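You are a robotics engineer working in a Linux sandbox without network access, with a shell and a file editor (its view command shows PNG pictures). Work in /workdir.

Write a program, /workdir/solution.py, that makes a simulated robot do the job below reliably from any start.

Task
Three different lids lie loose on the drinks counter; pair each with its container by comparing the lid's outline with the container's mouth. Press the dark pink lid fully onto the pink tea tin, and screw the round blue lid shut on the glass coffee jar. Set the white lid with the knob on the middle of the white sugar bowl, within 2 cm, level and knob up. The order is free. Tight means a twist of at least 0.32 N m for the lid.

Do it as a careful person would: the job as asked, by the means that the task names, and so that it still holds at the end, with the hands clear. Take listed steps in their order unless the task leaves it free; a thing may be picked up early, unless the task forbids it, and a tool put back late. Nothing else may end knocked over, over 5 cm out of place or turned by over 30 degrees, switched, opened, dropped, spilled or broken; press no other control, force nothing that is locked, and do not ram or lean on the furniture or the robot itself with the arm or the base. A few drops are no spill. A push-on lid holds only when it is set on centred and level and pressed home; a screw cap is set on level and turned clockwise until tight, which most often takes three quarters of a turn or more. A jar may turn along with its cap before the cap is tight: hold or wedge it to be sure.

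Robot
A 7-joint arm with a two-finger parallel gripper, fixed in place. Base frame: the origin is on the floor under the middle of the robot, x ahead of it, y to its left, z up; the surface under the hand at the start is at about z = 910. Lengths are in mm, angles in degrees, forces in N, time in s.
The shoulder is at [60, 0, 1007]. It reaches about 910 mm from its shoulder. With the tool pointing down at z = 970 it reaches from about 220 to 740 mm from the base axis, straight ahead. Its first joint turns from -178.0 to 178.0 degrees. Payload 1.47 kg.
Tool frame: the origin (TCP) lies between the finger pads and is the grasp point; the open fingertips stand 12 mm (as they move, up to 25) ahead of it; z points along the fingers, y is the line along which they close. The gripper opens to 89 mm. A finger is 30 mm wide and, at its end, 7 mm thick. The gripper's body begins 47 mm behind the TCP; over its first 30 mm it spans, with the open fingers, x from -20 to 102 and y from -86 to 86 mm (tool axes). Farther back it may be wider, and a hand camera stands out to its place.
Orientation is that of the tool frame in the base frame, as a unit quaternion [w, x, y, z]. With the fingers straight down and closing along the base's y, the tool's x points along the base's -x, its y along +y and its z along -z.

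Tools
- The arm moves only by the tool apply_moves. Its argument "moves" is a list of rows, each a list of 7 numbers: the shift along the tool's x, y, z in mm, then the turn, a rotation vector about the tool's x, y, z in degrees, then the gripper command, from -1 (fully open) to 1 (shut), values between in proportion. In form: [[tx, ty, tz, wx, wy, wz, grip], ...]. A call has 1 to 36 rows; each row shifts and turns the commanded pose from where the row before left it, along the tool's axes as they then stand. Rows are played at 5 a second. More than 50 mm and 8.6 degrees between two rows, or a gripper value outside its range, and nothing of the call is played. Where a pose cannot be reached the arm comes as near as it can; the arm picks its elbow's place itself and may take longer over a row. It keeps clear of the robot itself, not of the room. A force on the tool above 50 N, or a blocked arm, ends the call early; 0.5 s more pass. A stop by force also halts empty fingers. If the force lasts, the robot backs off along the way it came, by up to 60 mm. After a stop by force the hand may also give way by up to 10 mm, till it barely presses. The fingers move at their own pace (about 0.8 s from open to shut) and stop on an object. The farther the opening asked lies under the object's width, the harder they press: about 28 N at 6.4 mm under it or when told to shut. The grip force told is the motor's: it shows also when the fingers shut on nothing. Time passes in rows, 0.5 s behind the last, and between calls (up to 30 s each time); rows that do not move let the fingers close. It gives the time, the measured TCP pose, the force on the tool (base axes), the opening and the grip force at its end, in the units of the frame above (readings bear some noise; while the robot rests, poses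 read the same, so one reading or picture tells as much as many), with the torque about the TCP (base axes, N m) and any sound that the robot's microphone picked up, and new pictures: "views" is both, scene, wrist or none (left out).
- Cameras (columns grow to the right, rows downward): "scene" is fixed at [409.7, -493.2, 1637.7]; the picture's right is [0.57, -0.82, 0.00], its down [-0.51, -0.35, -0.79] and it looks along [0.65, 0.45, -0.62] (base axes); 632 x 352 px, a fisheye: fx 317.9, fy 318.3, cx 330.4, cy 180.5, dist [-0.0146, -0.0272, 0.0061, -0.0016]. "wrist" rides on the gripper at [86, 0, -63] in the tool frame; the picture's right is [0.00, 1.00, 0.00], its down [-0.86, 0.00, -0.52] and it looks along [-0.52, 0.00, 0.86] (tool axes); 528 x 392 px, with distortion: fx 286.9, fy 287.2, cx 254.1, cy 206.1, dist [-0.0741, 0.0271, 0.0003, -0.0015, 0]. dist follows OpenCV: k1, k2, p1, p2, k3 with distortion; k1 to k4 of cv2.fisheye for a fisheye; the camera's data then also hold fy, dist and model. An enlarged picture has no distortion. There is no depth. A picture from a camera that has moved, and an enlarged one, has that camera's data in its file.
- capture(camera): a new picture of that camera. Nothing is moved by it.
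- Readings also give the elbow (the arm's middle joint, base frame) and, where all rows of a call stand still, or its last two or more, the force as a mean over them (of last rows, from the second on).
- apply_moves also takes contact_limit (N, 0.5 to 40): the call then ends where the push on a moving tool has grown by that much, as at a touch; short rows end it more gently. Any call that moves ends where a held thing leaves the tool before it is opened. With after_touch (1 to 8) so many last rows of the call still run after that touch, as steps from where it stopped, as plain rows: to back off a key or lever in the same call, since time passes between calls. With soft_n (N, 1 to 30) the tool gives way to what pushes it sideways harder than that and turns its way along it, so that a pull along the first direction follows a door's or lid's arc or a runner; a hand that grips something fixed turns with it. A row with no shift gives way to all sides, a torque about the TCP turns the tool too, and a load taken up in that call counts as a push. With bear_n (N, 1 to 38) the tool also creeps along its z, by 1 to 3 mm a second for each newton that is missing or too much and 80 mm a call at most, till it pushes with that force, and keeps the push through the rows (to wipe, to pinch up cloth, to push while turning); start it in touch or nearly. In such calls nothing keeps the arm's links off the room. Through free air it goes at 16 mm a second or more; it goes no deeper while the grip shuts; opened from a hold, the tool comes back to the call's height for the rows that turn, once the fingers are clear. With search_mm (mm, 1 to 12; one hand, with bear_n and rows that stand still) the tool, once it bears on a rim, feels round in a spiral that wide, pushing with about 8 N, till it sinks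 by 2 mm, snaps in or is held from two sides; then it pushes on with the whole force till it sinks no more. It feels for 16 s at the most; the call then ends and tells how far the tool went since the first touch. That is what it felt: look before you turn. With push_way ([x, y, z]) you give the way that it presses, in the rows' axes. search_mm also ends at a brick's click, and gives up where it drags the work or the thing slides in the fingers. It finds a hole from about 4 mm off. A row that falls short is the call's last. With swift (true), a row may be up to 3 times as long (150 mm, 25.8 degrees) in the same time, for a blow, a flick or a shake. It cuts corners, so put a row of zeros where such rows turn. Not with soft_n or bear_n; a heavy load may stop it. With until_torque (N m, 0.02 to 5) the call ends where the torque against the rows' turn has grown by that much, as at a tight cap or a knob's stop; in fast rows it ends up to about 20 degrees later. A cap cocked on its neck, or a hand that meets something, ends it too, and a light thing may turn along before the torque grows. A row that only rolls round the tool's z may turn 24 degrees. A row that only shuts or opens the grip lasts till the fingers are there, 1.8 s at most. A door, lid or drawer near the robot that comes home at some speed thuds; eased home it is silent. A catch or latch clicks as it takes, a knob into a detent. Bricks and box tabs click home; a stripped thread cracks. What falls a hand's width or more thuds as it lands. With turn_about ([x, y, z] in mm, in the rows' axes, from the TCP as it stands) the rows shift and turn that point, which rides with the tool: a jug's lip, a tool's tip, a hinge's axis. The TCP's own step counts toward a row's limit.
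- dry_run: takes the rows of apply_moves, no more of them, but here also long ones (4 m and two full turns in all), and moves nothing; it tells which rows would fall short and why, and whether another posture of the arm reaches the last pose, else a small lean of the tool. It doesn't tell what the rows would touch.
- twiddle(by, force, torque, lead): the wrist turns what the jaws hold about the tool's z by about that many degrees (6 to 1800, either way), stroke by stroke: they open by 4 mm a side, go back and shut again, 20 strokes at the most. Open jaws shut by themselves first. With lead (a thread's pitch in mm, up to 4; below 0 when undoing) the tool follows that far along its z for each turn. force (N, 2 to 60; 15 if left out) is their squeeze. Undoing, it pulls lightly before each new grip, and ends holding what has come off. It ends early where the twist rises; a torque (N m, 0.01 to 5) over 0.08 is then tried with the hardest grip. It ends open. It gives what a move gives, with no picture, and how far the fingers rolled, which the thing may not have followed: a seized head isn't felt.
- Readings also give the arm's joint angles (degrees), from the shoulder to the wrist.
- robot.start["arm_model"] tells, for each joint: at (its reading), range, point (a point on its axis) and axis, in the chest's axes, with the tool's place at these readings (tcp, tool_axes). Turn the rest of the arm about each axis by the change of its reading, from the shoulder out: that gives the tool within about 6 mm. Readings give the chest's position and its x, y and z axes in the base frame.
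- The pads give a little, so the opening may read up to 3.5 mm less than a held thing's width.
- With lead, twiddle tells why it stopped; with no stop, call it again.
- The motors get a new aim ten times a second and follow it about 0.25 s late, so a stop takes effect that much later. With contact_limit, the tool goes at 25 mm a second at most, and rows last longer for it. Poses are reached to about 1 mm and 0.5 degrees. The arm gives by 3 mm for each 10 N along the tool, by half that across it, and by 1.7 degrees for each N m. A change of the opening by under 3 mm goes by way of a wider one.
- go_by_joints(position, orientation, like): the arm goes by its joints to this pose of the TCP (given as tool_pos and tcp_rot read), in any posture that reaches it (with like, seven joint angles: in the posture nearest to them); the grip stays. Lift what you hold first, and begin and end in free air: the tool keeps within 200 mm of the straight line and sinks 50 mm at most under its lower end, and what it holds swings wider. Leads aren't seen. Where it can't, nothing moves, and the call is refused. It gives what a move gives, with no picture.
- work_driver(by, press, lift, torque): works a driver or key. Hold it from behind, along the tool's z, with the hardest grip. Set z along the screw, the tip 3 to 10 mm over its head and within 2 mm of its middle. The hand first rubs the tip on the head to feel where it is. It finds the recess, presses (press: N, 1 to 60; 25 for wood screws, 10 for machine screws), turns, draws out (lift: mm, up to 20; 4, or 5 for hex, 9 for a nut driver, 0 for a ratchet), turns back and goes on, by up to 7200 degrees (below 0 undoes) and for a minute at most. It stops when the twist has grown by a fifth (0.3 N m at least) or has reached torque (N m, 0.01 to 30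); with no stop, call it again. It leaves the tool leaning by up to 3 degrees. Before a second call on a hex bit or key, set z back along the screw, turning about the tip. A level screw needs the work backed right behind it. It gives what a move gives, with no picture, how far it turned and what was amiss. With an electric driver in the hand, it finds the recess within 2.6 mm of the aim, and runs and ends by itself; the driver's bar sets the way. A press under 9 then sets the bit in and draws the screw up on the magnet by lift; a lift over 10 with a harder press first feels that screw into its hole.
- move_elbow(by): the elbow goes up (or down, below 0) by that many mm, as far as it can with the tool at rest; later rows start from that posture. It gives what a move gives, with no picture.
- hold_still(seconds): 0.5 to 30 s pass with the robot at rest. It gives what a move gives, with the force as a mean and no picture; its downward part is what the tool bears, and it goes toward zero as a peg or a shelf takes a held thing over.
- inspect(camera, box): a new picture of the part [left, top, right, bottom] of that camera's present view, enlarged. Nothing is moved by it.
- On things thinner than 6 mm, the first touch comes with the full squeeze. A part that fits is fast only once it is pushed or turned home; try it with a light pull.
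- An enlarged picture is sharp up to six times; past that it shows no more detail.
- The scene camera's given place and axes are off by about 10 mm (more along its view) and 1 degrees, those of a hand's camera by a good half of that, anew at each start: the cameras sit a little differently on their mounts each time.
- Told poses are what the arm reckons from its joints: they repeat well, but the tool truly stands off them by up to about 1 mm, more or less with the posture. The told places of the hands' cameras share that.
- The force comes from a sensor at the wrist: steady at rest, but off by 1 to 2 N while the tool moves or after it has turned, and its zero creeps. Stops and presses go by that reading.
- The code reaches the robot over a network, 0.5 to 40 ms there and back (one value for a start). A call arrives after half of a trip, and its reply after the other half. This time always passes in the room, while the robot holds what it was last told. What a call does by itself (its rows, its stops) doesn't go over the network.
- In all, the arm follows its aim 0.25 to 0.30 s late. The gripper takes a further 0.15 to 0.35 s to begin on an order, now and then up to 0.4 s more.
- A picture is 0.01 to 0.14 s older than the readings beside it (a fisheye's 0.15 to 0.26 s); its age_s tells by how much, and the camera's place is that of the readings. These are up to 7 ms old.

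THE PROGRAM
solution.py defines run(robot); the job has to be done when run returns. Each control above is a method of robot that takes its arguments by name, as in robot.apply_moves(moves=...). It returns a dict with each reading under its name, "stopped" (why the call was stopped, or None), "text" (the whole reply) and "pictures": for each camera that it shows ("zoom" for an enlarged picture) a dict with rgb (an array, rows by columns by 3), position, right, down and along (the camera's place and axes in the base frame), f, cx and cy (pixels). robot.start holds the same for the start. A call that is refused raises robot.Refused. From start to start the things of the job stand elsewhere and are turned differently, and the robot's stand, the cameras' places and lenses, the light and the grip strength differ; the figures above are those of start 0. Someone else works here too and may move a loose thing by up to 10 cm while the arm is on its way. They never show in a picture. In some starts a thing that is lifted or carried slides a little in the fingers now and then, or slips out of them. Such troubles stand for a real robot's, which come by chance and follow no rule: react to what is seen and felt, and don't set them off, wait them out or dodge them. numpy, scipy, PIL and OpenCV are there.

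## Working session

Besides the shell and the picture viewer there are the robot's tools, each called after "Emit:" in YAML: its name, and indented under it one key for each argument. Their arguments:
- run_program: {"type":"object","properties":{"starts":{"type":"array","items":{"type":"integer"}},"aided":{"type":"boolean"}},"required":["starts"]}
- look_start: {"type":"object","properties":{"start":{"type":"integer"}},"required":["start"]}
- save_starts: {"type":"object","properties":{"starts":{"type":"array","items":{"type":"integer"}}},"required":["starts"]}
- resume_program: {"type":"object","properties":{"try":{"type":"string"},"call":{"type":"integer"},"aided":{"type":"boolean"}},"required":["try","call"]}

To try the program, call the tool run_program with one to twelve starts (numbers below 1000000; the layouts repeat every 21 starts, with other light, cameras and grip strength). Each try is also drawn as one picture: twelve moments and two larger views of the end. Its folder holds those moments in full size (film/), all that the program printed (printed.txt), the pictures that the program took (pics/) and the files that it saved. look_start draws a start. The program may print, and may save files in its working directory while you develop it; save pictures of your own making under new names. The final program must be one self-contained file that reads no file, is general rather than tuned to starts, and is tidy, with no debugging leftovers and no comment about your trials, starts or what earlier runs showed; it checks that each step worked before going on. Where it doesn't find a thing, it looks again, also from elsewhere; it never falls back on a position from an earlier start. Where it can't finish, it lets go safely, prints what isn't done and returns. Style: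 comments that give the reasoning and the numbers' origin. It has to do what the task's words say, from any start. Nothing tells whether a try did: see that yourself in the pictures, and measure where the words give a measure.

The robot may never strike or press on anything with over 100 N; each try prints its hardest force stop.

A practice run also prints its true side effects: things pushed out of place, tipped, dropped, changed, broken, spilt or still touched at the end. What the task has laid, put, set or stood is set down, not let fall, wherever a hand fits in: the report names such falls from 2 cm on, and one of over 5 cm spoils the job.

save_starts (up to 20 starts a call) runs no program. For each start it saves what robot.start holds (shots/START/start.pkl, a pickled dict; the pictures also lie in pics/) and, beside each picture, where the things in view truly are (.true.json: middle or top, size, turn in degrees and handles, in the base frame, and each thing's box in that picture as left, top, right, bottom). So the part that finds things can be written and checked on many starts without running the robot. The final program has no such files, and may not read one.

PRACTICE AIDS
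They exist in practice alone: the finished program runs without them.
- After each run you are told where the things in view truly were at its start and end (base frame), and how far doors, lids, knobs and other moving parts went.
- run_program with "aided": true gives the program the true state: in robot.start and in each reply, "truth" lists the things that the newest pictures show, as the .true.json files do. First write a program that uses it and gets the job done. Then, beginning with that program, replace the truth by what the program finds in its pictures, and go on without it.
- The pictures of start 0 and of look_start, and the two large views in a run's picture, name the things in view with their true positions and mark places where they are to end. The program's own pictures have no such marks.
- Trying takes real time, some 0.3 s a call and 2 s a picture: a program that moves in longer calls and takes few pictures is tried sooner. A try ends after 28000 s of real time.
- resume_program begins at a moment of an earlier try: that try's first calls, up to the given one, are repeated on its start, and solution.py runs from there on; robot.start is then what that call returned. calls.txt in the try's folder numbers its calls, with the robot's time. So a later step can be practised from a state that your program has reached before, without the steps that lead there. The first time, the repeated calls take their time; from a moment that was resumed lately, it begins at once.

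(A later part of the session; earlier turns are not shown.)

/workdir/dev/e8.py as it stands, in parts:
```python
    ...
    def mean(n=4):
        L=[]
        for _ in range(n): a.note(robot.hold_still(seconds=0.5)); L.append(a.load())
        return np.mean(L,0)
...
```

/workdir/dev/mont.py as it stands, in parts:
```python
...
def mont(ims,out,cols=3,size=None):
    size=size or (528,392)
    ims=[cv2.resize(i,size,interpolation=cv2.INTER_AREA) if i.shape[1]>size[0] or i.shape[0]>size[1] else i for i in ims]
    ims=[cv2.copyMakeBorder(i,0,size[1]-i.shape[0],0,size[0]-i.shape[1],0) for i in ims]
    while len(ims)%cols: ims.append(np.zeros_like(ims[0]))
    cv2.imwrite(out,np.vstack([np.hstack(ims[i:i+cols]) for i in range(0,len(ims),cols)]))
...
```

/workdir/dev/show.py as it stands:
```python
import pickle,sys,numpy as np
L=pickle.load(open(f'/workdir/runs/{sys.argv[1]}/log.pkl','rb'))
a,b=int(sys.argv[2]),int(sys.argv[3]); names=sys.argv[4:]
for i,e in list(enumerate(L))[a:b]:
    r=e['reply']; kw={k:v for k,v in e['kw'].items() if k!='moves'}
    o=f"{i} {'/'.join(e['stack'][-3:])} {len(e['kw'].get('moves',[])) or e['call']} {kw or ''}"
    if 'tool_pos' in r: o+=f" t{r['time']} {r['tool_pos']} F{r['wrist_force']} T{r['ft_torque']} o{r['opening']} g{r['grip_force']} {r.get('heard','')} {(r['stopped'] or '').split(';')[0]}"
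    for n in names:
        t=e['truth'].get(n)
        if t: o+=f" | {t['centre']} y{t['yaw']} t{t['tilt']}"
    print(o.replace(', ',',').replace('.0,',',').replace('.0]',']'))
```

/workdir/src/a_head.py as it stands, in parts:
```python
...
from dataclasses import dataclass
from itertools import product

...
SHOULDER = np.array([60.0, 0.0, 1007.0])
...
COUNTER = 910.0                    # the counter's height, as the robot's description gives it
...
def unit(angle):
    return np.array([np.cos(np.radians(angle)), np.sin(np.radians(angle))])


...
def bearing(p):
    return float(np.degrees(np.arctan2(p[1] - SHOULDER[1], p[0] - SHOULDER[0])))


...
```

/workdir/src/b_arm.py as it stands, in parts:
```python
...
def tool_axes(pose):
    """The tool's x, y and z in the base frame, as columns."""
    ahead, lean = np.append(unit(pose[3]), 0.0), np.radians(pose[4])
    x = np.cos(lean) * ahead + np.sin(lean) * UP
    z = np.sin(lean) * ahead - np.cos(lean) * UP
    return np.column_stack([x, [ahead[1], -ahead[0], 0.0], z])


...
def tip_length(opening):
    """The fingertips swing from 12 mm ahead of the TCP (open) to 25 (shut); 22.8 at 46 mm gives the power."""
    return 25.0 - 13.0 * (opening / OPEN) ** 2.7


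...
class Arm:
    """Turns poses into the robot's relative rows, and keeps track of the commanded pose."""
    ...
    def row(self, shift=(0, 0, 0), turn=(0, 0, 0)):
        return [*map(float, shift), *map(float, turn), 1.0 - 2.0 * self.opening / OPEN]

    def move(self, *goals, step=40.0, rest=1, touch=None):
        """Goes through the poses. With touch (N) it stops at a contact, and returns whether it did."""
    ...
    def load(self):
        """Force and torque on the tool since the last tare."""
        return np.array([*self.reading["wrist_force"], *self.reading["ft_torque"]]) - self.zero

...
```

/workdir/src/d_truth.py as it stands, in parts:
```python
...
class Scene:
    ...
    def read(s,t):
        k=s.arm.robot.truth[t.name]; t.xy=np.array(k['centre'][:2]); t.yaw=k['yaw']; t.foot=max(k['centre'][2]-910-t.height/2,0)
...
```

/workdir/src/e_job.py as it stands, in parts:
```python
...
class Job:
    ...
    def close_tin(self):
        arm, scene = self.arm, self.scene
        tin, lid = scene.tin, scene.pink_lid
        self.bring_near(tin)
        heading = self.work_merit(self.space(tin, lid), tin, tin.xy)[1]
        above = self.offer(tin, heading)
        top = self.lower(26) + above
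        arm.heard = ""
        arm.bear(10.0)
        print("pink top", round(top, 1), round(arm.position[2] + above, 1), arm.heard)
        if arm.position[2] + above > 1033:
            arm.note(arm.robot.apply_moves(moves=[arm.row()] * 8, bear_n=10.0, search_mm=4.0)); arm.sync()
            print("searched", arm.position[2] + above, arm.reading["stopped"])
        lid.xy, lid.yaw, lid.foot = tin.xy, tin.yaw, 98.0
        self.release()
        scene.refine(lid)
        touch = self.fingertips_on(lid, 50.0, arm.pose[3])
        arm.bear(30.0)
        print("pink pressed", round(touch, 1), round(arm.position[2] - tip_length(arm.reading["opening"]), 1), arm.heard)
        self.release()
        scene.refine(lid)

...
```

View /workdir/dev/m.png

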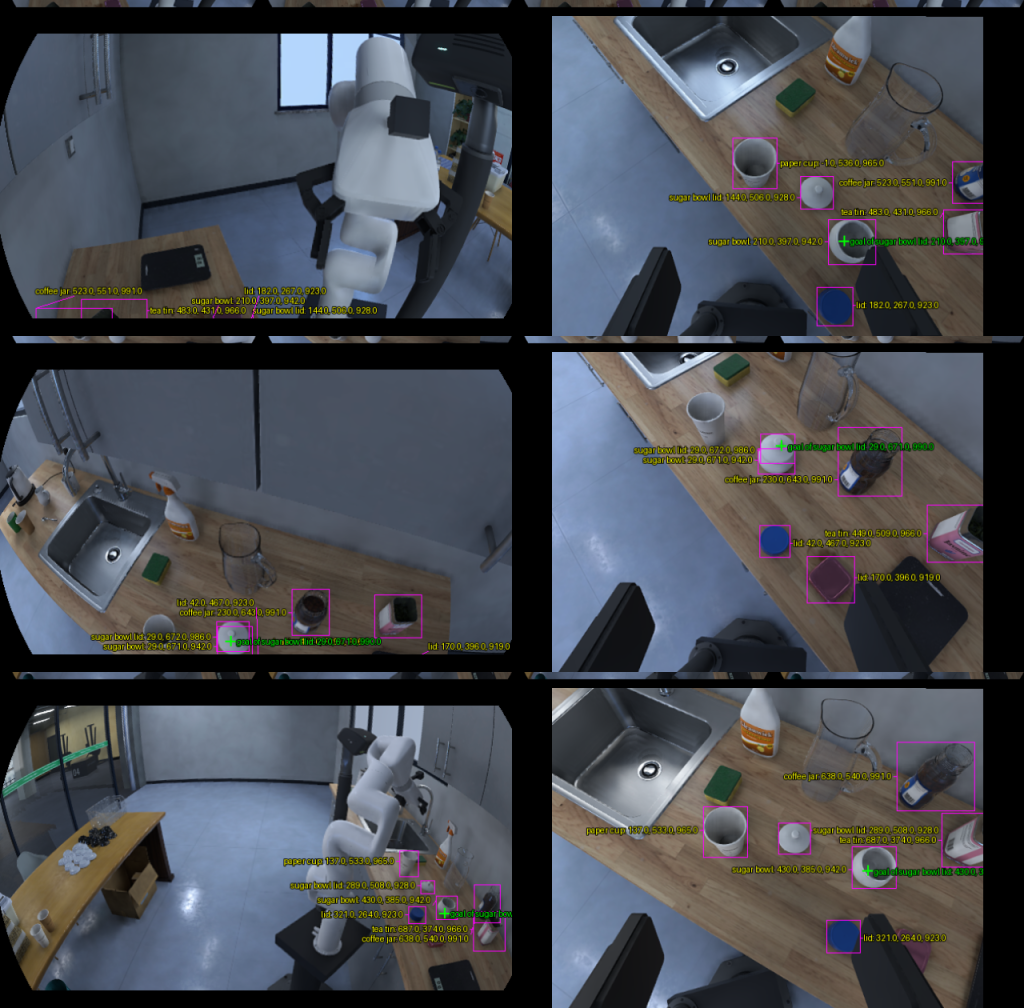

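```bash
cd /workdir && cat > dev/e9.py <<'E'

def run(robot):
    a=Arm(robot); b0=bearing(a.pose)
    P=lambda b,r,z,l,h=0:np.array([*(SHOULDER[:2]+r*unit(b)),z,b+h,l])
    a.move(np.array([*a.pose[:3],b0,0]))
    def rows(ps):
        R=[];last=a.pose
        for p in ps:
            A=tool_axes(last); R.append(a.row(A.T@(p[:3]-last[:3]),Rotation.from_matrix(A.T@tool_axes(p)).as_rotvec(degrees=True))); last=p
        return R
    import re
    for q in ((330,1330,50),(390,1270,48),(420,1230,45),(380,1150,0),(300,1150,0),(300,1000,0),(450,1000,0),(450,1000,0,90),(450,1000,0,-90)):
        o=[]
        for d in (5,-5):
            bs=[b for b in b0+d*np.arange(35) if abs(b)<140]
            t=robot.dry_run(moves=rows([P(b,*q) for b in bs]))['text']
            m=re.search(r'rows? (\d+)',t); o.append(round(bs[int(m.group(1))-1]) if m else f'ok{bs[-1]:.0f}')
        print(q,o)
E
cat src/a_head.py src/b_arm.py src/c_space.py src/d_truth.py src/e_job.py dev/e9.py src/z_dev.py > solution.py
python3 dev/show.py 020_start4 60 67 'tea tin'| cut -c1-250;python3 dev/show.py 020_start4 81 86 'coffee jar'| cut -c1-250; python3 dev/show.py 020_start2 82 87 'coffee jar'| cut -c1-250;  python3 dev/show.py 020_start2 150 167 blue 'coffee jar'| cut -c1-250
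```

```text
60 take/settle/move 2  t86.0 [482.6,489.8,1044] F[-0.4,0.2,-0.1] T[-0.01,-0.06,-0.01] o88.7 g0.2   | [488,498,966] y-32.0 t0
61 carry/take/move 8 {'contact_limit': 5.0} t88.2 [488,497.7,1010.2] F[0,0.3,0.3] T[-0.06,0,-0.01] o88.7 g0.1   | [488,498,966] y-32.0 t0
62 carry/take/grip 2  t90.3 [488,497.8,1010.5] F[-0.1,0.3,0.3] T[-0.06,-0.03,-0.01] o73.6 g27.9   | [488,498,966] y-32.0 t0
63 bring_near/carry/move 4  t91.7 [488.3,497.3,1023.9] F[0.9,0,1.1] T[-0.02,-0.02,-0.01] o73.6 g19.7   | [489,497,966] y-32.0 t0
64 bring_near/carry/move 28 {'contact_limit': 4.0} t94.2 [448.2,509.9,1024] F[-1.2,0.7,0.9] T[-0.01,-0.1,0] o73.6 g27.6  stopped in row 6: the force on the tool changed by as much as was asked | [449,510,967] y-32.0 t0
65 run/let_go/move 15 {'contact_limit': 3.0} t95.2 [448.9,509.4,1023.9] F[-0.2,-0.2,-0.6] T[0.04,-0.05,0] o73.6 g27.5  stopped in row 2: the force on the tool changed by as much as was asked | [449,509,967] y-32.0 t0
66 let_go/release/grip 2  t96.6 [449,509.4,1023.9] F[0,-0.5,0] T[0.08,-0.01,0.01] o88.7 g0.0   | [449,509,966] y-32.0 t0
81 carry/take/move 8 {'contact_limit': 5.0} t118.0 [242.2,655,1070.5] F[0.4,0.1,0.2] T[-0.03,0.04,0.02] o88.7 g0.1   | [242,658,991] y-144.0 t0
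82 carry/take/grip 2  t120.1 [241.2,655,1070.8] F[-0.1,0.2,0.4] T[-0.05,0.04,0.03] o58.8 g28.1   | [242,657,992] y-144.0 t0
83 bring_near/carry/move 4  t121.5 [242.1,655.2,1081.9] F[0.3,0.1,-4.9] T[-0.04,0.04,0.01] o58.8 g28.1   | [243,658,1002] y-144.0 t0
84 bring_near/carry/move 14 {'contact_limit': 4.0} t123.1 [232.5,639.2,1082.6] F[-0.7,0.8,0.1] T[-0.03,0.05,0] o62.4 g1.0  stopped in row 3: the force on the tool changed by as much as was asked | [230,643,992] y-150.0 t1
85 run/let_go/move 15 {'contact_limit': 3.0} t123.9 [232.2,639.5,1083.5] F[-0.8,-0.2,0.8] T[0.07,-0.03,0.02] o57.6 g27.6  stopped in row 1: the force on the tool changed by as much as was asked | [232,643,992] y-150.0 t1
82 carry/take/move 9 {'contact_limit': 5.0} t122.0 [522.2,610.7,1070.6] F[0.2,0.1,-0.1] T[0.01,0.02,0.02] o88.6 g0.1   | [523,614,991] y11.0 t0
83 carry/take/grip 2  t124.0 [521.2,611.1,1071] F[-0.4,-0.2,-0.2] T[0.03,0.02,0.03] o59.8 g27.9   | [523,614,992] y11.0 t0
84 bring_near/carry/move 4  t125.3 [522.1,610.9,1082.3] F[0.2,-0.2,-5.1] T[0,0.03,0.02] o59.8 g27.8   | [524,614,1003] y11.0 t0
85 bring_near/carry/move 26 {'contact_limit': 4.0} t127.7 [496,584.4,1084.4] F[0.1,0.2,-0.2] T[0,0.01,0.01] o60.8 g0.0  stopped in row 6: the force on the tool changed by as much as was asked | [497,588,991] y12.0 t0
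86 run/let_go/move 15 {'contact_limit': 3.0} t128.6 [495.6,584.5,1084.6] F[-0.2,0.1,0.4] T[0.03,-0.03,0.02] o59.8 g27.6  stopped in row 2: the force on the tool changed by as much as was asked | [497,588,991] y12.0 t0
150 close_jar/offer/refine capture {'camera': 'wrist'} | [407,461,1107] y-177.0 t0 | [406,461,991] y12.0 t0
151 offer/settle/move 2  t226.1 [406.3,461.9,1101.4] F[0.7,0.5,-0.3] T[-0.1,0.13,-0.01] o65.2 g28.3   | [407,461,1091] y-177.0 t0 | [406,461,991] y12.0 t0
152 offer/settle/move 2  t227.0 [406.1,461.8,1101.9] F[0.6,0.3,-0.7] T[-0.07,0.1,0] o65.2 g27.9   | [407,461,1091] y-177.0 t0 | [406,461,991] y12.0 t0
153 close_jar/offer/tare hold_still {'seconds': 0.5} t228.0 [406.4,461.5,1101.9] F[0.2,0.3,-0.5] T[-0.06,0.06,0] o65.2 g27.6   | [407,461,1091] y-177.0 t0 | [406,461,991] y12.0 t0
154 close_jar/lower/move 17 {'contact_limit': 3.0} t229.6 [406.7,461.5,1096.6] F[0,-0.1,0.9] T[-0.03,0.01,0.01] o65.2 g27.3  stopped in row 5: the force on the tool changed by as much as was asked | [407,461,1086] y-177.0 t0 | [406,461,991] y12.0 t0
155 run/close_jar/bear 4 {'bear_n': 14.0} t230.9 [406.6,461.4,1096.4] F[-0.1,0.2,13.9] T[-0.22,0.32,0.01] o65.2 g28.0   | [407,461,1086] y-177.0 t1 | [405,461,991] y12.0 t0
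156 run/close_jar/bear 20 {'bear_n': 14,'until_torque': 0.16} t233.8 [405.5,462.6,1096] F[-0.6,-0.1,1.1] T[0.03,-0.06,0.01] o65.2 g28.1  stopped in row 8: the torque grew by the amount asked | [405,462,1085] y144.0 t2 | [404,465,991] y-21.0 t0
157 close_jar/release/grip 2  t235.6 [405.5,462.6,1096] F[-0.5,-0.3,0.3] T[0.05,-0.09,0] o88.9 g0.1   | [405,461,1077] y151.0 t19 | [404,465,991] y-21.0 t0
158 close_jar/release/move 4  t236.9 [405.6,461.9,1127.6] F[-0.6,-0.1,0.1] T[0.03,-0.09,0] o88.9 g0.0   | [405,461,1077] y151.0 t19 | [404,465,991] y-21.0 t0
159 run/close_jar/refine capture {'camera': 'wrist'} | [405,461,1077] y151.0 t19 | [404,465,991] y-21.0 t0
160 fingertips_on/settle/move 8  t239.0 [404.2,461.4,1120.7] F[0,0.6,0.1] T[-0.08,0,0] o88.9 g0.0   | [405,461,1077] y151.0 t19 | [404,465,991] y-21.0 t0
161 fingertips_on/settle/move 2  t240.0 [405.6,460.8,1120] F[0.1,0,0.3] T[-0.01,0.03,0] o88.9 g0.1   | [405,461,1077] y151.0 t19 | [404,465,991] y-21.0 t0
162 close_jar/fingertips_on/grip 2  t241.5 [406,461.1,1120.9] F[0.9,0.7,1.1] T[0.01,-0.04,-0.02] o42.1 g0.8   | [403,460,1077] y151.0 t19 | [403,465,992] y-21.0 t1
163 close_jar/fingertips_on/tare hold_still {'seconds': 0.5} t242.5 [405.9,461.2,1120.8] F[0.9,0.8,1.3] T[0.01,-0.02,-0.01] o42.1 g0.8   | [403,460,1076] y151.0 t19 | [404,465,992] y-21.0 t1
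164 fingertips_on/lower/move 8 {'contact_limit': 3.0} t244.6 [405.6,460.9,1106.1] F[0.1,0,0] T[-0.01,0,0.01] o41.8 g0.1   | [404,465,1066] y146.0 t0 | [404,465,991] y-21.0 t0
165 let_go/release/grip 2  t246.3 [405.6,460.9,1106.3] F[0,0.2,-0.1] T[-0.03,-0.01,0] o88.6 g0.0   | [404,465,1066] y146.0 t0 | [404,465,991] y-21.0 t0
166 let_go/release/move 4  t247.7 [405.4,461.9,1137.8] F[0.2,0.2,0] T[-0.03,0.03,0] o88.6 g0.2   | [404,465,1066] y146.0 t0 | [404,465,991] y-21.0 t0
```

Emit:
run_program:
  starts: [6,18]
  aided: true

```text
start 6: the program ran to its end; ended at 4 s after 19 calls; force stops 0; side effects: none; picture: runs/022_start6/film.png
truly, at the start (base frame, mm): tea tin middle [483.0, 431.0, 966.0], turned -4.0 degrees; sugar bowl lid middle [144.0, 506.0, 928.0], turned -27.0 degrees; sugar bowl middle [210.0, 397.0, 942.0], turned -13.0 degrees; coffee jar middle [523.0, 551.0, 991.0], turned -140.0 degrees; paper cup middle [-1.0, 536.0, 965.0], turned -25.0 degrees; lid middle [182.0, 267.0, 923.0], turned 135.0 degrees; water jug middle [282.0, 622.0, 1015.0], turned -65.0 degrees; lid middle [310.0, 197.0, 919.0], turned 135.0 degrees
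truly, at the end (base frame, mm): tea tin middle [483.0, 431.0, 966.0], turned -4.0 degrees; sugar bowl lid middle [144.0, 506.0, 928.0], turned -27.0 degrees; sugar bowl middle [210.0, 397.0, 942.0], turned -13.0 degrees; coffee jar middle [523.0, 551.0, 991.0], turned -140.0 degrees; paper cup middle [-1.0, 536.0, 965.0], turned -25.0 degrees; lid middle [182.0, 267.0, 923.0], turned 135.0 degrees; water jug middle [282.0, 622.0, 1015.0], turned -65.0 degrees; lid middle [310.0, 197.0, 919.0], turned 135.0 degrees
(330, 1330, 50) [97, 'ok-83']
(390, 1270, 48) [117, 'ok-83']
(420, 1230, 45) [122, 'ok-83']
(380, 1150, 0) ['ok137', 'ok-83']
(300, 1150, 0) [122, 'ok-83']
(300, 1000, 0) [122, 'ok-83']
(450, 1000, 0) [122, 'ok-83']
(450, 1000, 0, 90) [122, 'ok-83']
(450, 1000, 0, -90) [122, 'ok-83']
cpu 1

start 18: the program ran to its end; ended at 6 s after 19 calls; force stops 0; side effects: none; picture: runs/022_start18/film.png
truly, at the start (base frame, mm): tea tin middle [25.0, -707.0, 966.0], turned 171.0 degrees; sugar bowl lid middle [417.0, -335.0, 928.0], turned 175.0 degrees; sugar bowl middle [291.0, -565.0, 942.0], turned -47.0 degrees; coffee jar middle [439.0, -511.0, 991.0], turned -68.0 degrees; lid middle [297.0, -360.0, 923.0], turned 0.0 degrees; lid middle [157.0, -400.0, 919.0], turned 0.0 degrees
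truly, at the end (base frame, mm): tea tin middle [25.0, -707.0, 966.0], turned 171.0 degrees; sugar bowl lid middle [417.0, -335.0, 928.0], turned 175.0 degrees; sugar bowl middle [291.0, -565.0, 942.0], turned -47.0 degrees; coffee jar middle [439.0, -511.0, 991.0], turned -68.0 degrees; lid middle [297.0, -360.0, 923.0], turned 0.0 degrees; lid middle [157.0, -400.0, 919.0], turned 0.0 degrees
(330, 1330, 50) [106, 'ok-139']
(390, 1270, 48) [121, 'ok-139']
(420, 1230, 45) [121, 'ok-139']
(380, 1150, 0) ['ok126', 'ok-139']
(300, 1150, 0) [121, 'ok-139']
(300, 1000, 0) [126, 'ok-139']
(450, 1000, 0) [121, 'ok-139']
(450, 1000, 0, 90) [121, 'ok-139']
(450, 1000, 0, -90) [121, 'ok-139']
cpu 1
```

```bash
cd /workdir && cat > dev/data.py <<'E'
import pickle,glob,cv2,numpy as np
def views(run):
    L=pickle.load(open(f'/workdir/runs/{run}/log.pkl','rb')); out=[]; last=None
    for i,e in enumerate(L):
        r=e['reply']
        if 'tool_pos' in r: last=r
        p=(r.get('pictures') or {}).get('wrist')
        if p:
            p=dict(p); p['rgb']=cv2.imdecode(p['rgb'],1)
            out.append(dict(i=i,pic=p,tags=e['tags'] or ['start' if i==0 else ''],truth=e['truth'],reading=last,stack=e['stack']))
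    return out
RUNS=[p.split('/')[-1] for p in sorted(glob.glob('/workdir/runs/019*')+glob.glob('/workdir/runs/02[01]*')) if p[-10:] not in('020_start6','20_start10')]
E
cd dev; python3 - <<'E'
from data import *; from mont import mont
V=views('020_start9')
print({k:v for k,v in V[1]['pic'].items() if k!='rgb'})
print([v['tags'][-1] for v in V])
ims=[]
for v in V:
    if v['tags'][0].startswith('refine') or (v['tags'][0]=='roll' and len(ims)<2):
        i=v['pic']['rgb'][...,::-1].copy(); cv2.putText(i,v['tags'][-1],(5,15),0,.5,(0,255,255),1); ims.append(i)
mont(ims[:24],'m.png',6,(352,261))
L=pickle.load(open('../runs/021_start13/log.pkl','rb'))
print([e['reply']['text'].split('\n')[-1] for e in L if 'search_mm' in e['kw']])
E
```

```text
{'position': array([ 381.4,  103.3, 1436.4]), 'right': array([ 0.305 , -0.9523, -0.0037]), 'down': array([-0.902 , -0.2876, -0.3222]), 'along': array([ 0.3058,  0.1016, -0.9467]), 'f': 286.9, 'cx': 254.1, 'cy': 206.1, 'fy': 287.2, 'dist': array([-0.0741,  0.0271,  0.0003, -0.0015,  0.    ]), 'model': 'radial', 'age_s': 0.038}
['start', 'survey', 'survey', 'survey', 'survey', 'survey', 'roll', 'roll', 'roll', 'roll', 'roll', 'refine sugar bowl', 'refine sugar bowl lid', 'held sugar bowl lid', 'refine sugar bowl lid', 'resurvey', 'resurvey', 'resurvey', 'refine tea tin', 'refine tea tin', 'refine tea tin', 'refine pink', 'held pink', 'refine pink', 'refine pink', 'refine pink', 'refine pink', 'resurvey', 'resurvey', 'resurvey', 'refine coffee jar', 'refine coffee jar', 'refine coffee jar', 'refine blue', 'held blue', 'refine blue', 'refine blue', 'refine blue', 'refine blue', 'refine blue', 'resurvey', 'resurvey', 'resurvey']
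['chest axes: [[1.0, 0.0, 0.0001], [0.0, 1.0, 0.0001], [-0.0001, -0.0001, 1.0]]']
```

View /workdir/dev/m.png

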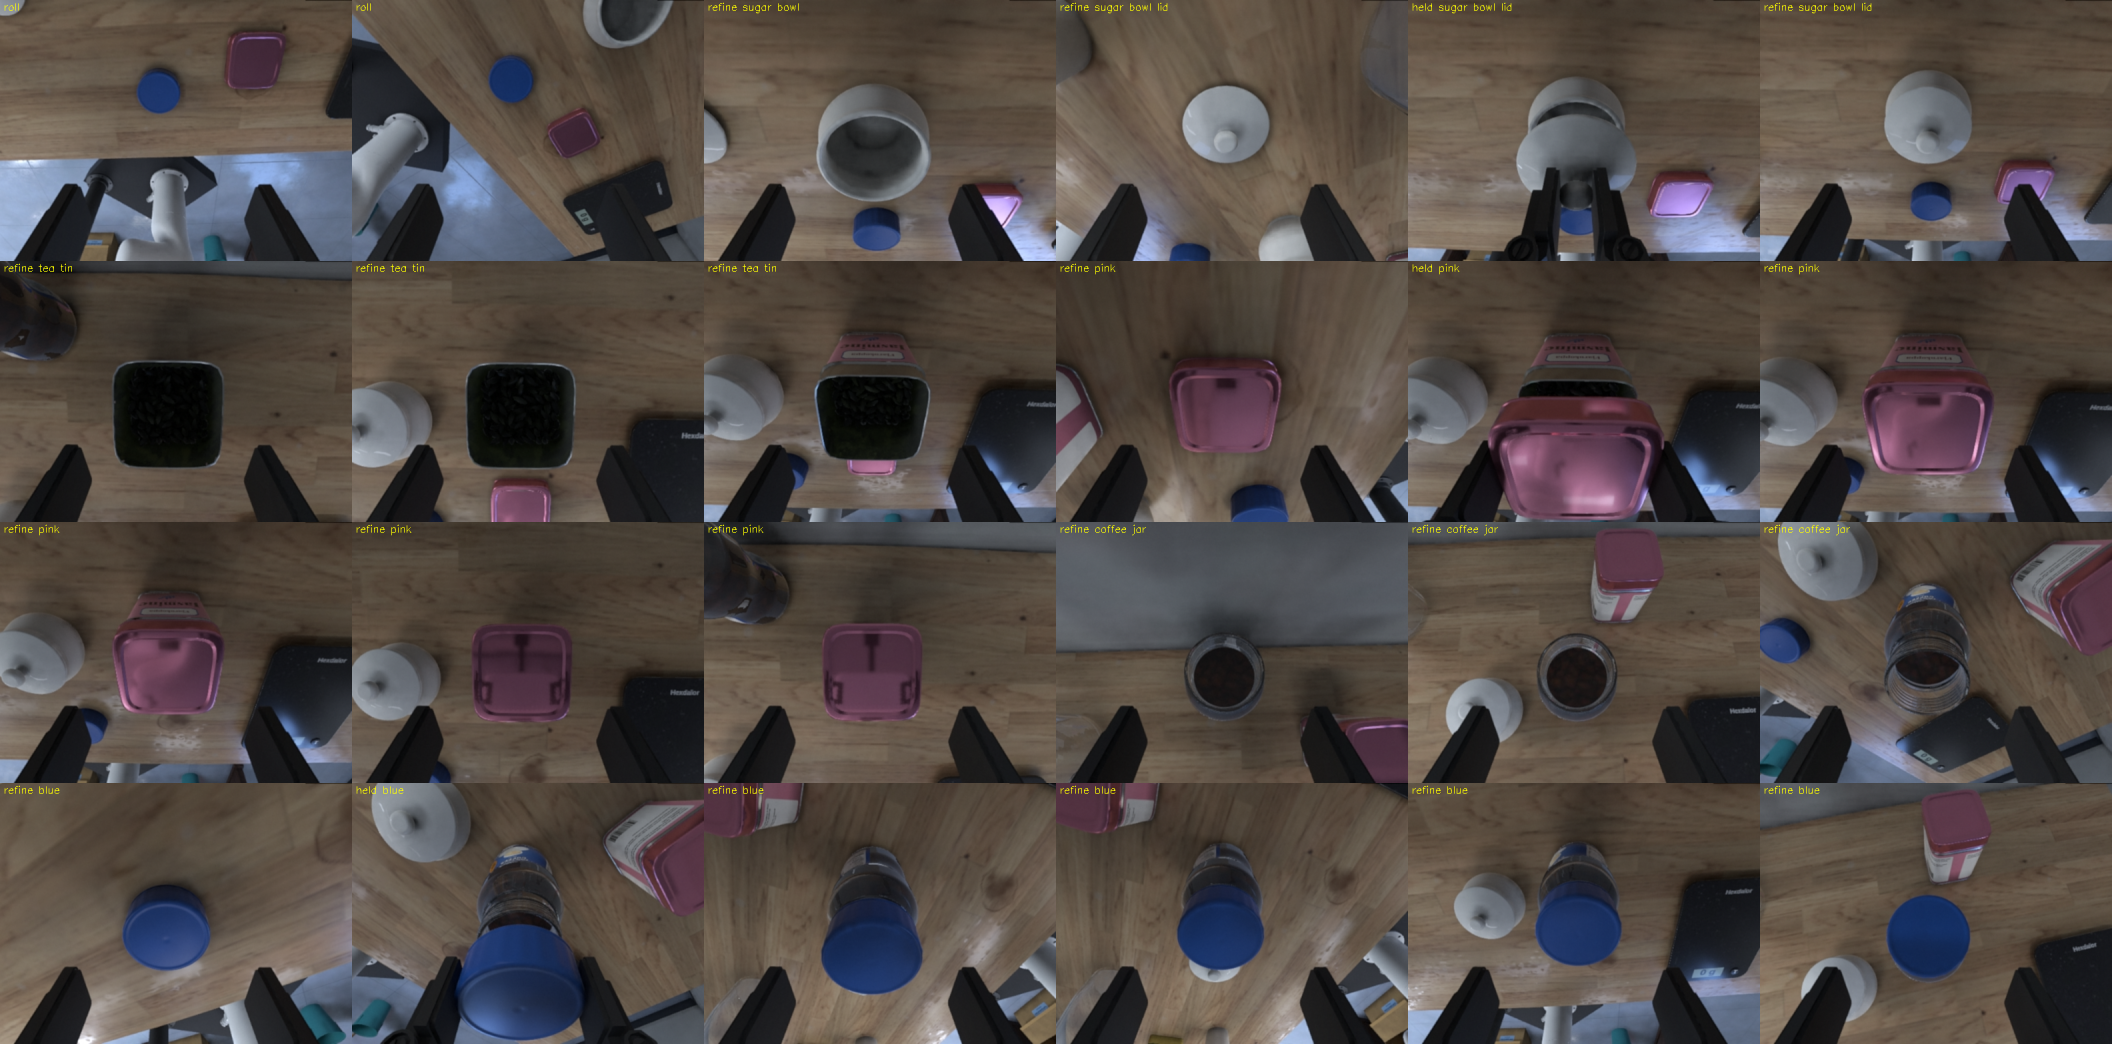

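```bash
cd /workdir/dev && python3 - <<'E'
from data import *; from mont import mont
ims=[]
for r in RUNS:
    V=[v for v in views(r) if v['tags'][0]=='resurvey']
    if V: i=V[2]['pic']['rgb'][...,::-1].copy(); cv2.putText(i,r,(5,15),0,.5,(0,255,255),1); ims.append(i)
mont(ims,'m.png',5,(422,314))
E
```

```text
(no output)
```

View /workdir/dev/m.png

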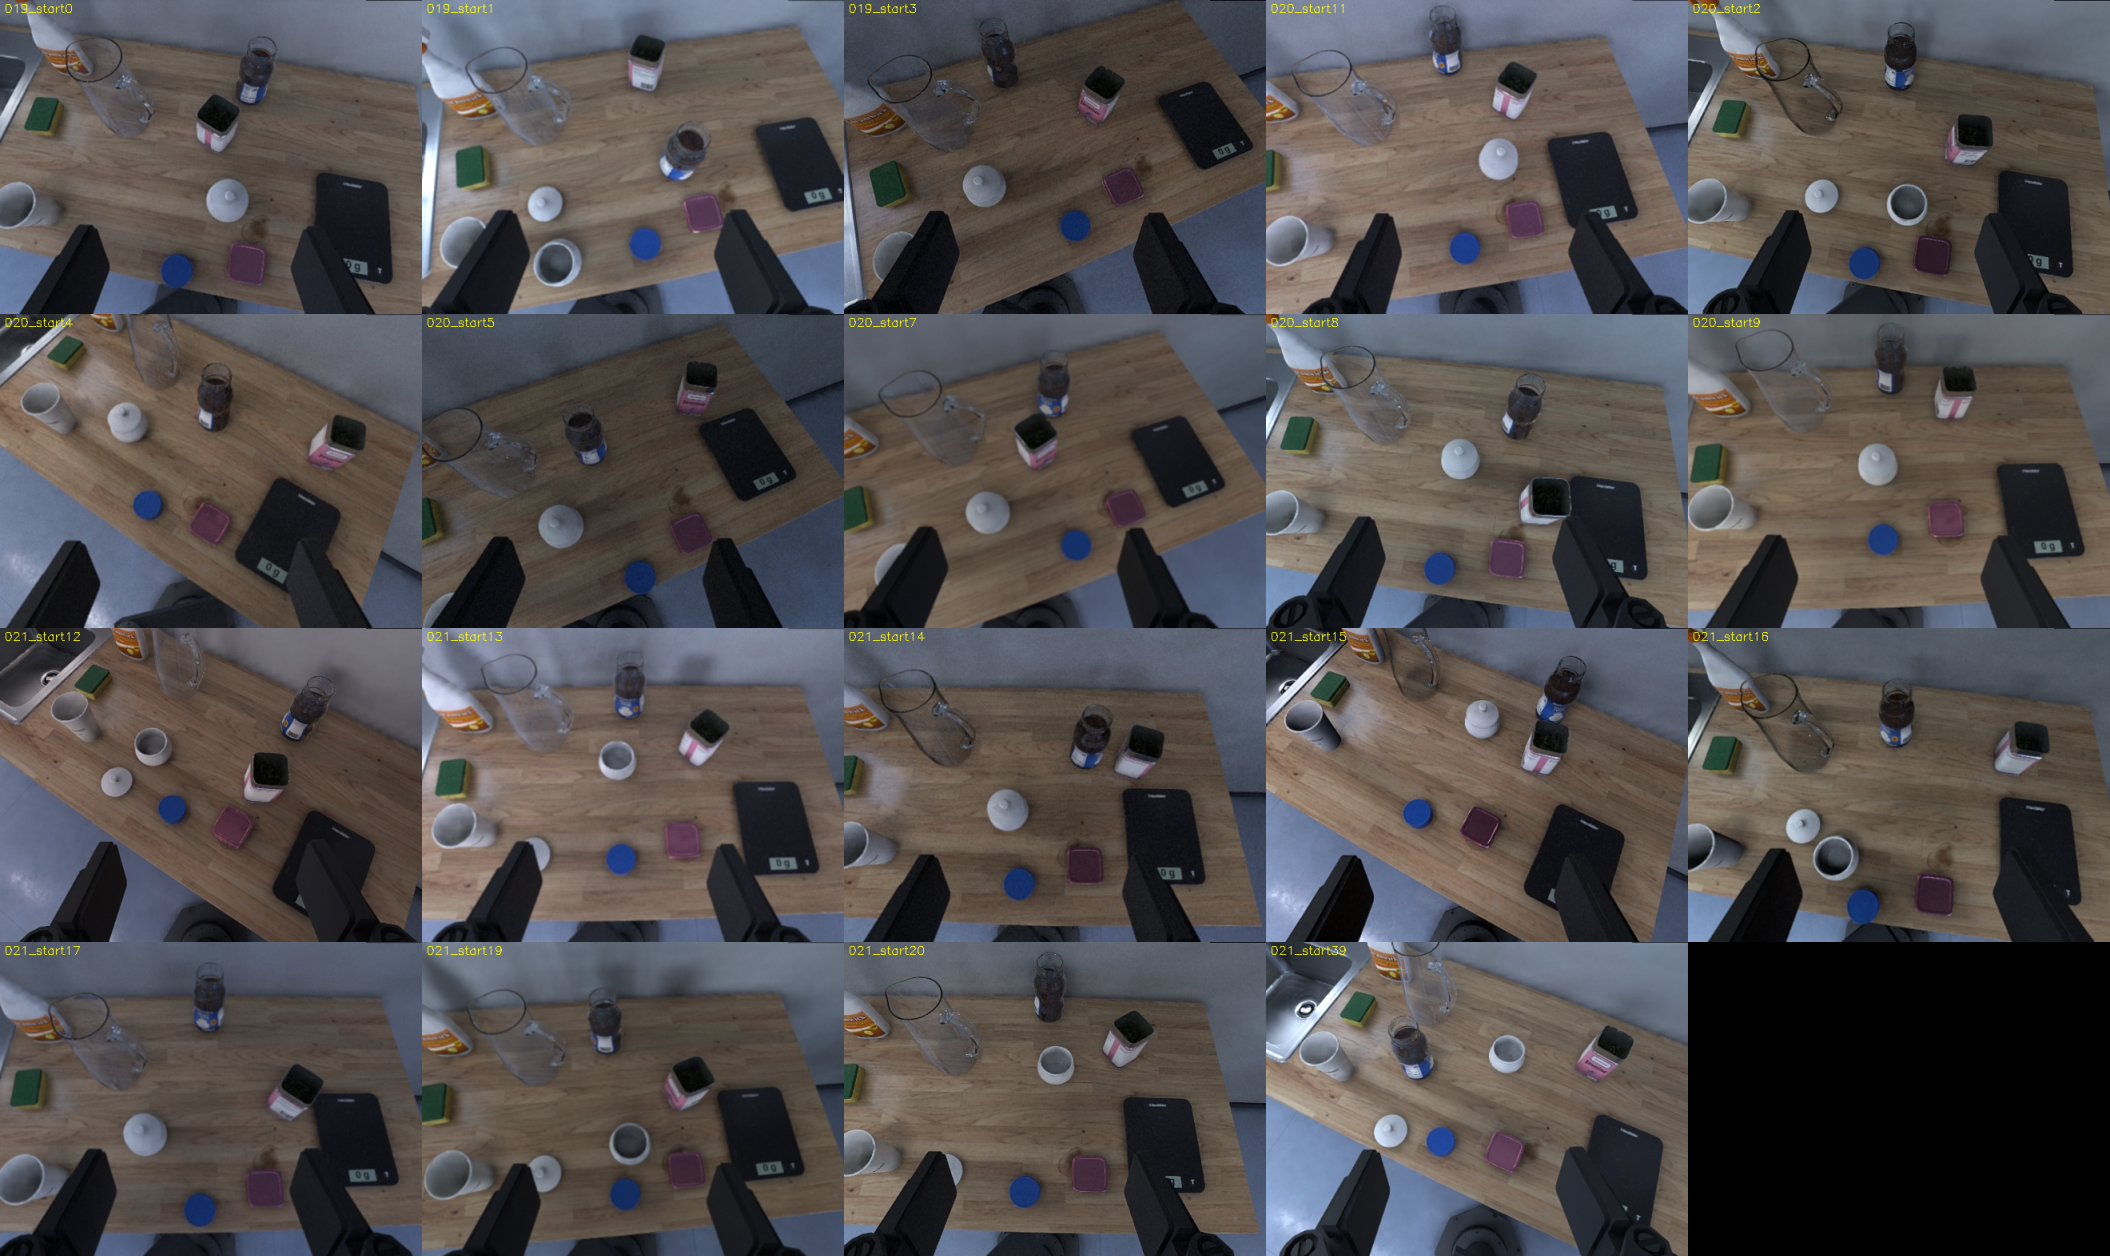

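```bash
cd /workdir && cat > src/d1_view.py <<'E'
# ---------------------------------------------------------------------------------------------- pictures

def ramp(value, none, full):
    """A soft threshold: 0 at `none`, 1 at `full`."""
    return np.clip((value - none) / (full - none), 0, 1).astype(np.float32)


def blur(image, sigma):
    return cv2.GaussianBlur(np.asarray(image, np.float32), (0, 0), sigma)


def sample(image, pixels):
    """An image's values at a table of pixels; 0 outside it."""
    return cv2.remap(image, pixels.astype(np.float32), None, cv2.INTER_LINEAR)


def plane(xy, height=0.0):
    return np.concatenate([xy, np.full((*np.shape(xy)[:-1], 1), COUNTER + height)], axis=-1)


class View:
    """An undistorted wrist picture, with colours told relative to the counter's wood.

    Log ratios against the wood cancel exposure and colour cast. The three channels of `colour` are
    brightness, warmth (red over blue) and magenta (red and blue over green).
    """

    def __init__(self, picture, arm, mount):
        self.focal, self.middle = np.array([picture["f"], picture["fy"]]), np.array([picture["cx"], picture["cy"]])
        lens = np.array([[self.focal[0], 0, self.middle[0]], [0, self.focal[1], self.middle[1]], [0, 0, 1]])
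        rgb = cv2.undistort(np.asarray(picture["rgb"], np.float32), lens, np.asarray(picture["dist"], float))
        red, green, blue = np.moveaxis(np.log(blur(rgb, 0.7) + 8), 2, 0)      # the 8 keeps dark grain quiet
        self.colour = np.dstack([(red + green + blue) / 3, red - blue, (red + blue) / 2 - green])
        brown = (np.abs(self.colour[..., 1] - 0.5) < 0.3) & (np.abs(self.colour[..., 2]) < 0.12)
        self.wood_share = brown.mean()
        self.colour -= np.median(self.colour[brown], axis=0) if self.wood_share > 0.03 else np.float32([4.5, 0.4, 0])
        self.told = np.array(picture["position"]), np.column_stack([picture[k] for k in ("right", "down", "along")])
        self.tool = arm.position, arm.axes, arm.reading["opening"]
        self.set_mount(mount)

    def camera(self, mount):
        """The camera's place and axes, corrected by a shift and a turn of its mount."""
        position, axes = self.told
        return position + axes @ mount[:3], axes @ Rotation.from_rotvec(mount[3:], degrees=True).as_matrix()

    def set_mount(self, mount):
        self.position, self.axes = self.camera(mount)
        # Mask the fingers, and a border that the undistortion smears.
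        origin, axes, opening = self.tool
        half, tip = opening / 2, tip_length(opening)
        self.seen = np.zeros(self.colour.shape[:2], np.float32)
        self.seen[3:-3, 3:-3] = 1
        for side in (-1, 1):
            for (front, inner, outer), (back, inner_back, outer_back) in FINGER:
                corners = [(x, side * (half + y), tip + z) for x in (-17, 17)
                           for y, z in ((inner, front), (outer, front), (inner_back, back), (outer_back, back))]
                self.fill(self.seen, origin + corners @ axes.T, 0)

    def project(self, points):
        local = (points - self.position) @ self.axes
        return local[..., :2] / np.maximum(local[..., 2:], 5.0) * self.focal + self.middle

    def fill(self, image, points, value):
        """Paints the outline that a convex body with these corners has in the picture."""
        cv2.fillConvexPoly(image, cv2.convexHull(np.rint(self.project(points)).astype(np.int32)), value)

    def on_counter(self, pixels, mount):
        position, axes = self.camera(mount)
        rays = np.column_stack([(pixels - self.middle) / self.focal, np.ones(len(pixels))]) @ axes.T
        return position[:2] + rays[:, :2] * (COUNTER - position[2]) / rays[:, 2:]

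    def looks(self, name):
        """How much each pixel looks like one of the colours that matter, from 0 to 1."""
        light, warm, magenta = np.moveaxis(self.colour, 2, 0)
        return {"wood": lambda: ramp(warm, -0.28, -0.16) * ramp(np.abs(magenta), 0.16, 0.08) * ramp(light, -0.7, -0.5),
                }[name]()


FINGER = [((2, -1, 10), (-38, -1, 19)), ((-30, 4, 22), (-75, 0, 45))]


def calibrate(views, mount):
    """The mount's error that makes the wood's grain coincide when all views are laid onto the counter."""
    middle = np.mean([view.position[:2] for view in views], axis=0)
    grid = np.dstack(np.meshgrid(*[np.arange(-420, 420, 1.2)] * 2)) + middle
    for levels in (3, 1):
        maps, pairs = [], []
        for view in views:
            pixels = view.project(plane(grid))
            wood = cv2.erode(np.uint8(sample(blur(view.looks("wood"), 2) * view.seen, pixels) > 0.7), np.ones((9, 9)))
            light = sample(view.colour[..., 0], pixels)
            grain = (blur(light, 1) - blur(light * wood, 12) / (blur(wood, 12) + 1e-6)) * wood
            maps.append((np.uint8(np.clip(128 + 700 * grain, 0, 255)), cv2.erode(wood, np.ones((35, 35)))))
        for i, j in combinations(range(len(views)), 2):
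            (first, first_wood), (second, second_wood) = maps[i], maps[j]
            here = cv2.goodFeaturesToTrack(first, 40, 0.05, 22, mask=first_wood & second_wood, blockSize=21)
            if here is None:
                continue
            there = cv2.calcOpticalFlowPyrLK(first, second, here, None, winSize=(35, 35), maxLevel=levels)[0]
            alike = [cv2.matchTemplate(cv2.getRectSubPix(first, (35, 35), tuple(p.tolist())),
                                       cv2.getRectSubPix(second, (35, 35), tuple(q.tolist())),
                                       cv2.TM_CCOEFF_NORMED)[0, 0] > 0.6 for p, q in zip(here[:, 0], there[:, 0])]
            pairs.append([(views[k], views[k].project(plane(grid[0, 0] + 1.2 * spots[alike, 0])))
                          for k, spots in ((i, here), (j, there))])

        def misfit(guess):
            gaps = [a.on_counter(in_a, guess) - b.on_counter(in_b, guess) for (a, in_a), (b, in_b) in pairs]
            return np.concatenate([*map(np.ravel, gaps), guess / [20, 20, 20, 2, 2, 2]])

        for tolerance in (4.0, 0.6):
            mount = optimize.least_squares(misfit, mount, loss="cauchy", f_scale=tolerance).x
        for view in views:
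            view.set_mount(mount)
    gaps = np.abs(misfit(mount))
    return mount, len(gaps) // 2, np.median(gaps)


E
sed -i 's/^from itertools import product/from itertools import combinations, product/' src/a_head.py
cat >> dev/data.py <<'E'
import types,os
def load(*parts):
    m=types.ModuleType('sol'); import sys; sys.modules['sol']=m
    src=''.join(open(f'/workdir/src/{p}.py').read() for p in ('a_head','b_arm','c_space')+parts)
    open('/workdir/dev/_sol.py','w').write(src)
    exec(compile(src,'/workdir/dev/_sol.py','exec'),m.__dict__); return m
def mk(S,v,mount):
    r=v['reading']; a=types.SimpleNamespace(position=np.array(r['tool_pos']),axes=S.Rotation.from_quat(np.roll(r['tcp_rot'],-1)).as_matrix(),reading=r)
    w=S.View(v['pic'],a,mount); p=v['pic']
    w.bgr=cv2.undistort(p['rgb'],np.array([[p['f'],0,p['cx']],[0,p['fy'],p['cy']],[0,0,1]]),p['dist'])[...,::-1].copy()
    return w
np.set_printoptions(suppress=True,precision=2,linewidth=200)
E
cat > dev/cal.py <<'E'
from data import *; import time
S=load('d1_view'); M={}
for r in RUNS:
    V=views(r); o=r[4:]
    for sel in (('survey','roll','start'),('roll',),('survey',)):
        W=[mk(S,v,np.zeros(6)) for v in V if v['tags'][0] in sel]
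        t=time.time(); m,n,g=S.calibrate(W,np.zeros(6))
        if r not in M: M[r]=m; o+=f' {m} n{n} {g:.2f} {time.time()-t:.0f}s'
        else: o+=f' |{m-M[r]} n{n} {g:.2f}'
    print(o)
pickle.dump(M,open('mounts.pkl','wb'))
E
cd dev && python3 cal.py
```

```text
start0 [ 1.8  -3.85  4.94 -0.22 -0.27 -0.27] n1514 0.46 3s |[-1.8   3.85 -4.94  0.22  0.27  0.27] n3 0.00 |[ -8.8  164.77 128.33   0.05  -0.6   -1.82] n239 0.45
start1 [ 2.5   4.37  5.51 -0.42 -0.28  0.26] n1331 0.42 3s |[ -0.21 -13.4   45.24  -0.04   0.01  -0.18] n137 0.29 |[-1.02 67.3  50.79  0.25 -0.22 -0.38] n155 0.25
start3 [ 1.01  1.14  0.48 -0.48 -0.26 -0.38] n1375 0.49 3s |[-1.01 -1.14 -0.48  0.48  0.26  0.38] n3 0.00 |[  4.5  167.85 134.76  -0.14   0.21   0.95] n168 0.40
start11 [-7.67 -0.46 -4.71 -0.77 -0.12  0.27] n1644 0.41 3s |[ 7.67  0.46  4.71  0.77  0.12 -0.27] n3 0.00 |[ 0.57 57.84 46.15  0.06 -0.05 -0.09] n460 0.30
start2 [-1.1   0.6  -8.83 -0.03 -0.18 -0.76] n1182 0.30 3s |[ 1.1  -0.6   8.83  0.03  0.18  0.76] n3 0.00 |[ -0.1  166.61 136.67  -0.08  -0.08  -0.16] n238 0.23
start4 [ 5.13 -2.23  7.61 -0.24  0.2   0.53] n1113 0.42 3s |[ -1.41 -12.86  49.69   0.14   0.2   -0.35] n60 0.22 |[-5.15 97.12 74.64  0.16 -0.08 -0.53] n246 0.43
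start5 [ 6.23 -2.09  1.86  0.05 -0.32 -0.17] n1477 0.58 3s |[-6.23  2.09 -1.86 -0.05  0.32  0.17] n3 0.00 |[ -0.97 135.4  105.84   0.14  -0.04   0.13] n221 0.50
start7 [ 7.07  1.58 -4.54  0.36  0.23 -0.34] n1043 0.33 3s |[-7.07 -1.58  4.54 -0.36 -0.23  0.34] n3 0.00 |[-1.13  8.02  5.96  0.05 -0.13 -0.25] n196 0.30
start8 [ 1.5   3.57 -5.36 -0.83 -0.45 -0.01] n1274 0.35 4s |[ -0.93 -10.45  37.     0.01   0.29  -0.53] n84 0.25 |[-2.56 -3.12 -3.54  0.12 -0.25 -0.54] n321 0.29
start9 [ 0.79 -1.5   5.78 -0.54  0.16 -0.23] n1576 0.29 3s |[ 1.41  2.09 -1.22  0.27 -0.21  0.21] n16 0.23 |[-5.71 33.22 25.49  0.06 -0.36 -1.  ] n247 0.29
start12 [-3.8   1.8  -4.25  0.31 -0.    0.4 ] n1296 0.26 3s |[ 8.24 -1.44  4.38 -0.06 -2.84  4.76] n196 0.22 |[8.5  9.81 7.63 0.03 0.45 1.37] n313 0.20
start13 [ 0.54 -0.32 -7.29  0.21 -0.33 -0.58] n1704 0.41 3s |[-0.54  0.32  7.29 -0.21  0.33  0.58] n3 0.00 |[-11.27  51.81  41.41   0.06  -0.82  -2.14] n190 0.36
start14 [ 6.43 -3.95 -2.14  0.25  0.18  0.7 ] n1548 0.54 3s |[-6.43  3.95  2.14 -0.25 -0.18 -0.7 ] n3 0.00 |[-5.3   4.11  3.55 -0.14 -0.19 -0.69] n13 0.13
start15 [ 2.5  -2.91  3.47  0.24  0.3   0.34] n1540 0.38 3s |[ -1.16 -13.24  50.84   0.06   0.31  -0.5 ] n131 0.27 |[-2.42  3.61  3.7  -0.18 -0.33 -0.6 ] n32 0.34
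start16 [-2.88  1.89  8.97  0.77 -0.11  0.21] n1443 0.40 3s |[  1.26 -32.92 113.22  -0.07   0.08  -0.44] n58 0.40 |[-38.85 108.35  82.18  -0.11  -2.9   -8.17] n313 0.32
start17 [ 0.22  4.01 -1.28 -0.12  0.18  0.2 ] n1489 0.36 3s |[-0.22 -4.01  1.28  0.12 -0.18 -0.2 ] n3 0.00 |[-11.26 111.98  88.7    0.14  -0.95  -2.57] n280 0.27
start19 [-0.02 -3.91 -5.63 -0.29  0.68 -0.02] n1409 0.39 4s |[ 0.02  3.91  5.63  0.29 -0.68  0.02] n3 0.00 |[-22.03 194.54 153.55   0.2   -2.32  -6.33] n128 0.41
start20 [ 4.34  1.23 -4.98 -0.07 -0.03  0.16] n1409 0.46 3s |[ -1.54 -29.33 111.92   0.34  -0.     0.11] n90 0.24 |[ 1.91 11.67 10.71 -0.11  0.1   0.32] n296 0.37
start39 [-2.16  3.95 -7.12  0.06  0.41  0.61] n1328 0.30 3s |[ -1.21 -17.95  63.69  -0.05   0.64  -0.96] n88 0.23 |[44.88 10.32  4.78  0.03  2.46  7.35] n273 0.21
```

```bash
cd /workdir/dev && cat > fing.py <<'E'
from data import *; from mont import mont
S=load('d1_view'); M=pickle.load(open('mounts.pkl','rb')); ims=[]; R=[]
y,x=np.meshgrid(np.arange(-66,66,.25),np.arange(30,-35,-.25))
for r in RUNS:
    W=[mk(S,v,M[r]) for v in views(r) if v['tags'][0] in('roll','survey')]
    A=[];
    for w in W:
        o,ax,op=w.tool
        A.append(S.sample(w.bgr.astype(np.float32).mean(2),w.project(o+np.dstack([x,y,x*0+12])@ax.T)))
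    A=np.mean(A,0); ims.append(cv2.cvtColor(np.uint8(np.clip(A*2,0,255)),cv2.COLOR_GRAY2BGR))
    def edge(p,c):
        g=np.abs(np.gradient(S.ndimage.gaussian_filter1d(p,1.5))); k=g.argmax(); w=np.maximum(g-g[k]*.5,0); return (w*c).sum()/w.sum()
    rows=(x[:,0]<12)&(x[:,0]>-8); pr=A[rows].mean(0); yy=y[0]
    l=edge(pr[(yy>-50)&(yy<-38)],yy[(yy>-50)&(yy<-38)]); rr=edge(pr[(yy<50)&(yy>38)],yy[(yy<50)&(yy>38)])
    xl=edge(A[:,(yy<l-2)&(yy>l-5)].mean(1)[:100],x[:100,0]); xr=edge(A[:,(yy>rr+2)&(yy<rr+5)].mean(1)[:100],x[:100,0])
    R.append([(l+rr)/2,rr-l,(xl+xr)/2,xr-xl,np.mean([w.tool[2] for w in W])]); print(r,np.array(R[-1]))
print(np.mean(R,0),np.std(R,0))
mont(ims[:8],'m.png',4,(528,260))
E
python3 fing.py
```

```text
019_start0 [-0.01 90.15 14.2  -0.19 88.9 ]
019_start1 [ 0.24 91.87 12.23 -0.16 88.8 ]
019_start3 [-0.01 90.08 13.73 -0.01 88.8 ]
020_start11 [ 0.75 90.37 13.58  0.03 88.7 ]
020_start2 [-0.09 90.93 13.26 -0.07 88.9 ]
020_start4 [ 0.2  91.23 12.95  0.04 88.7 ]
020_start5 [-0.35 90.74 13.2   0.06 88.9 ]
020_start7 [ 0.14 90.88 13.32  0.05 88.7 ]
020_start8 [-0.07 90.2  14.25  0.08 88.8 ]
020_start9 [ 0.53 90.1  14.01 -0.09 88.8 ]
021_start12 [ 0.5  90.66 13.11  0.48 88.7 ]
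021_start13 [ 0.25 90.23 13.81 -0.01 88.8 ]
021_start14 [ 0.37 90.56 13.44 -0.09 88.8 ]
021_start15 [ 0.33 90.26 14.06  0.21 88.9 ]
021_start16 [-0.37 90.72 13.75 -0.18 88.7 ]
021_start17 [ 0.63 90.28 13.94 -0.45 88.9 ]
021_start19 [ 0.47 90.24 13.65  0.02 88.8 ]
021_start20 [ 0.67 89.56 15.17 -0.1  88.8 ]
021_start39 [ 0.05 90.68 13.52 -0.03 88.9 ]
[ 0.22 90.51 13.64 -0.02 88.81] [0.32 0.49 0.59 0.18 0.08]
```

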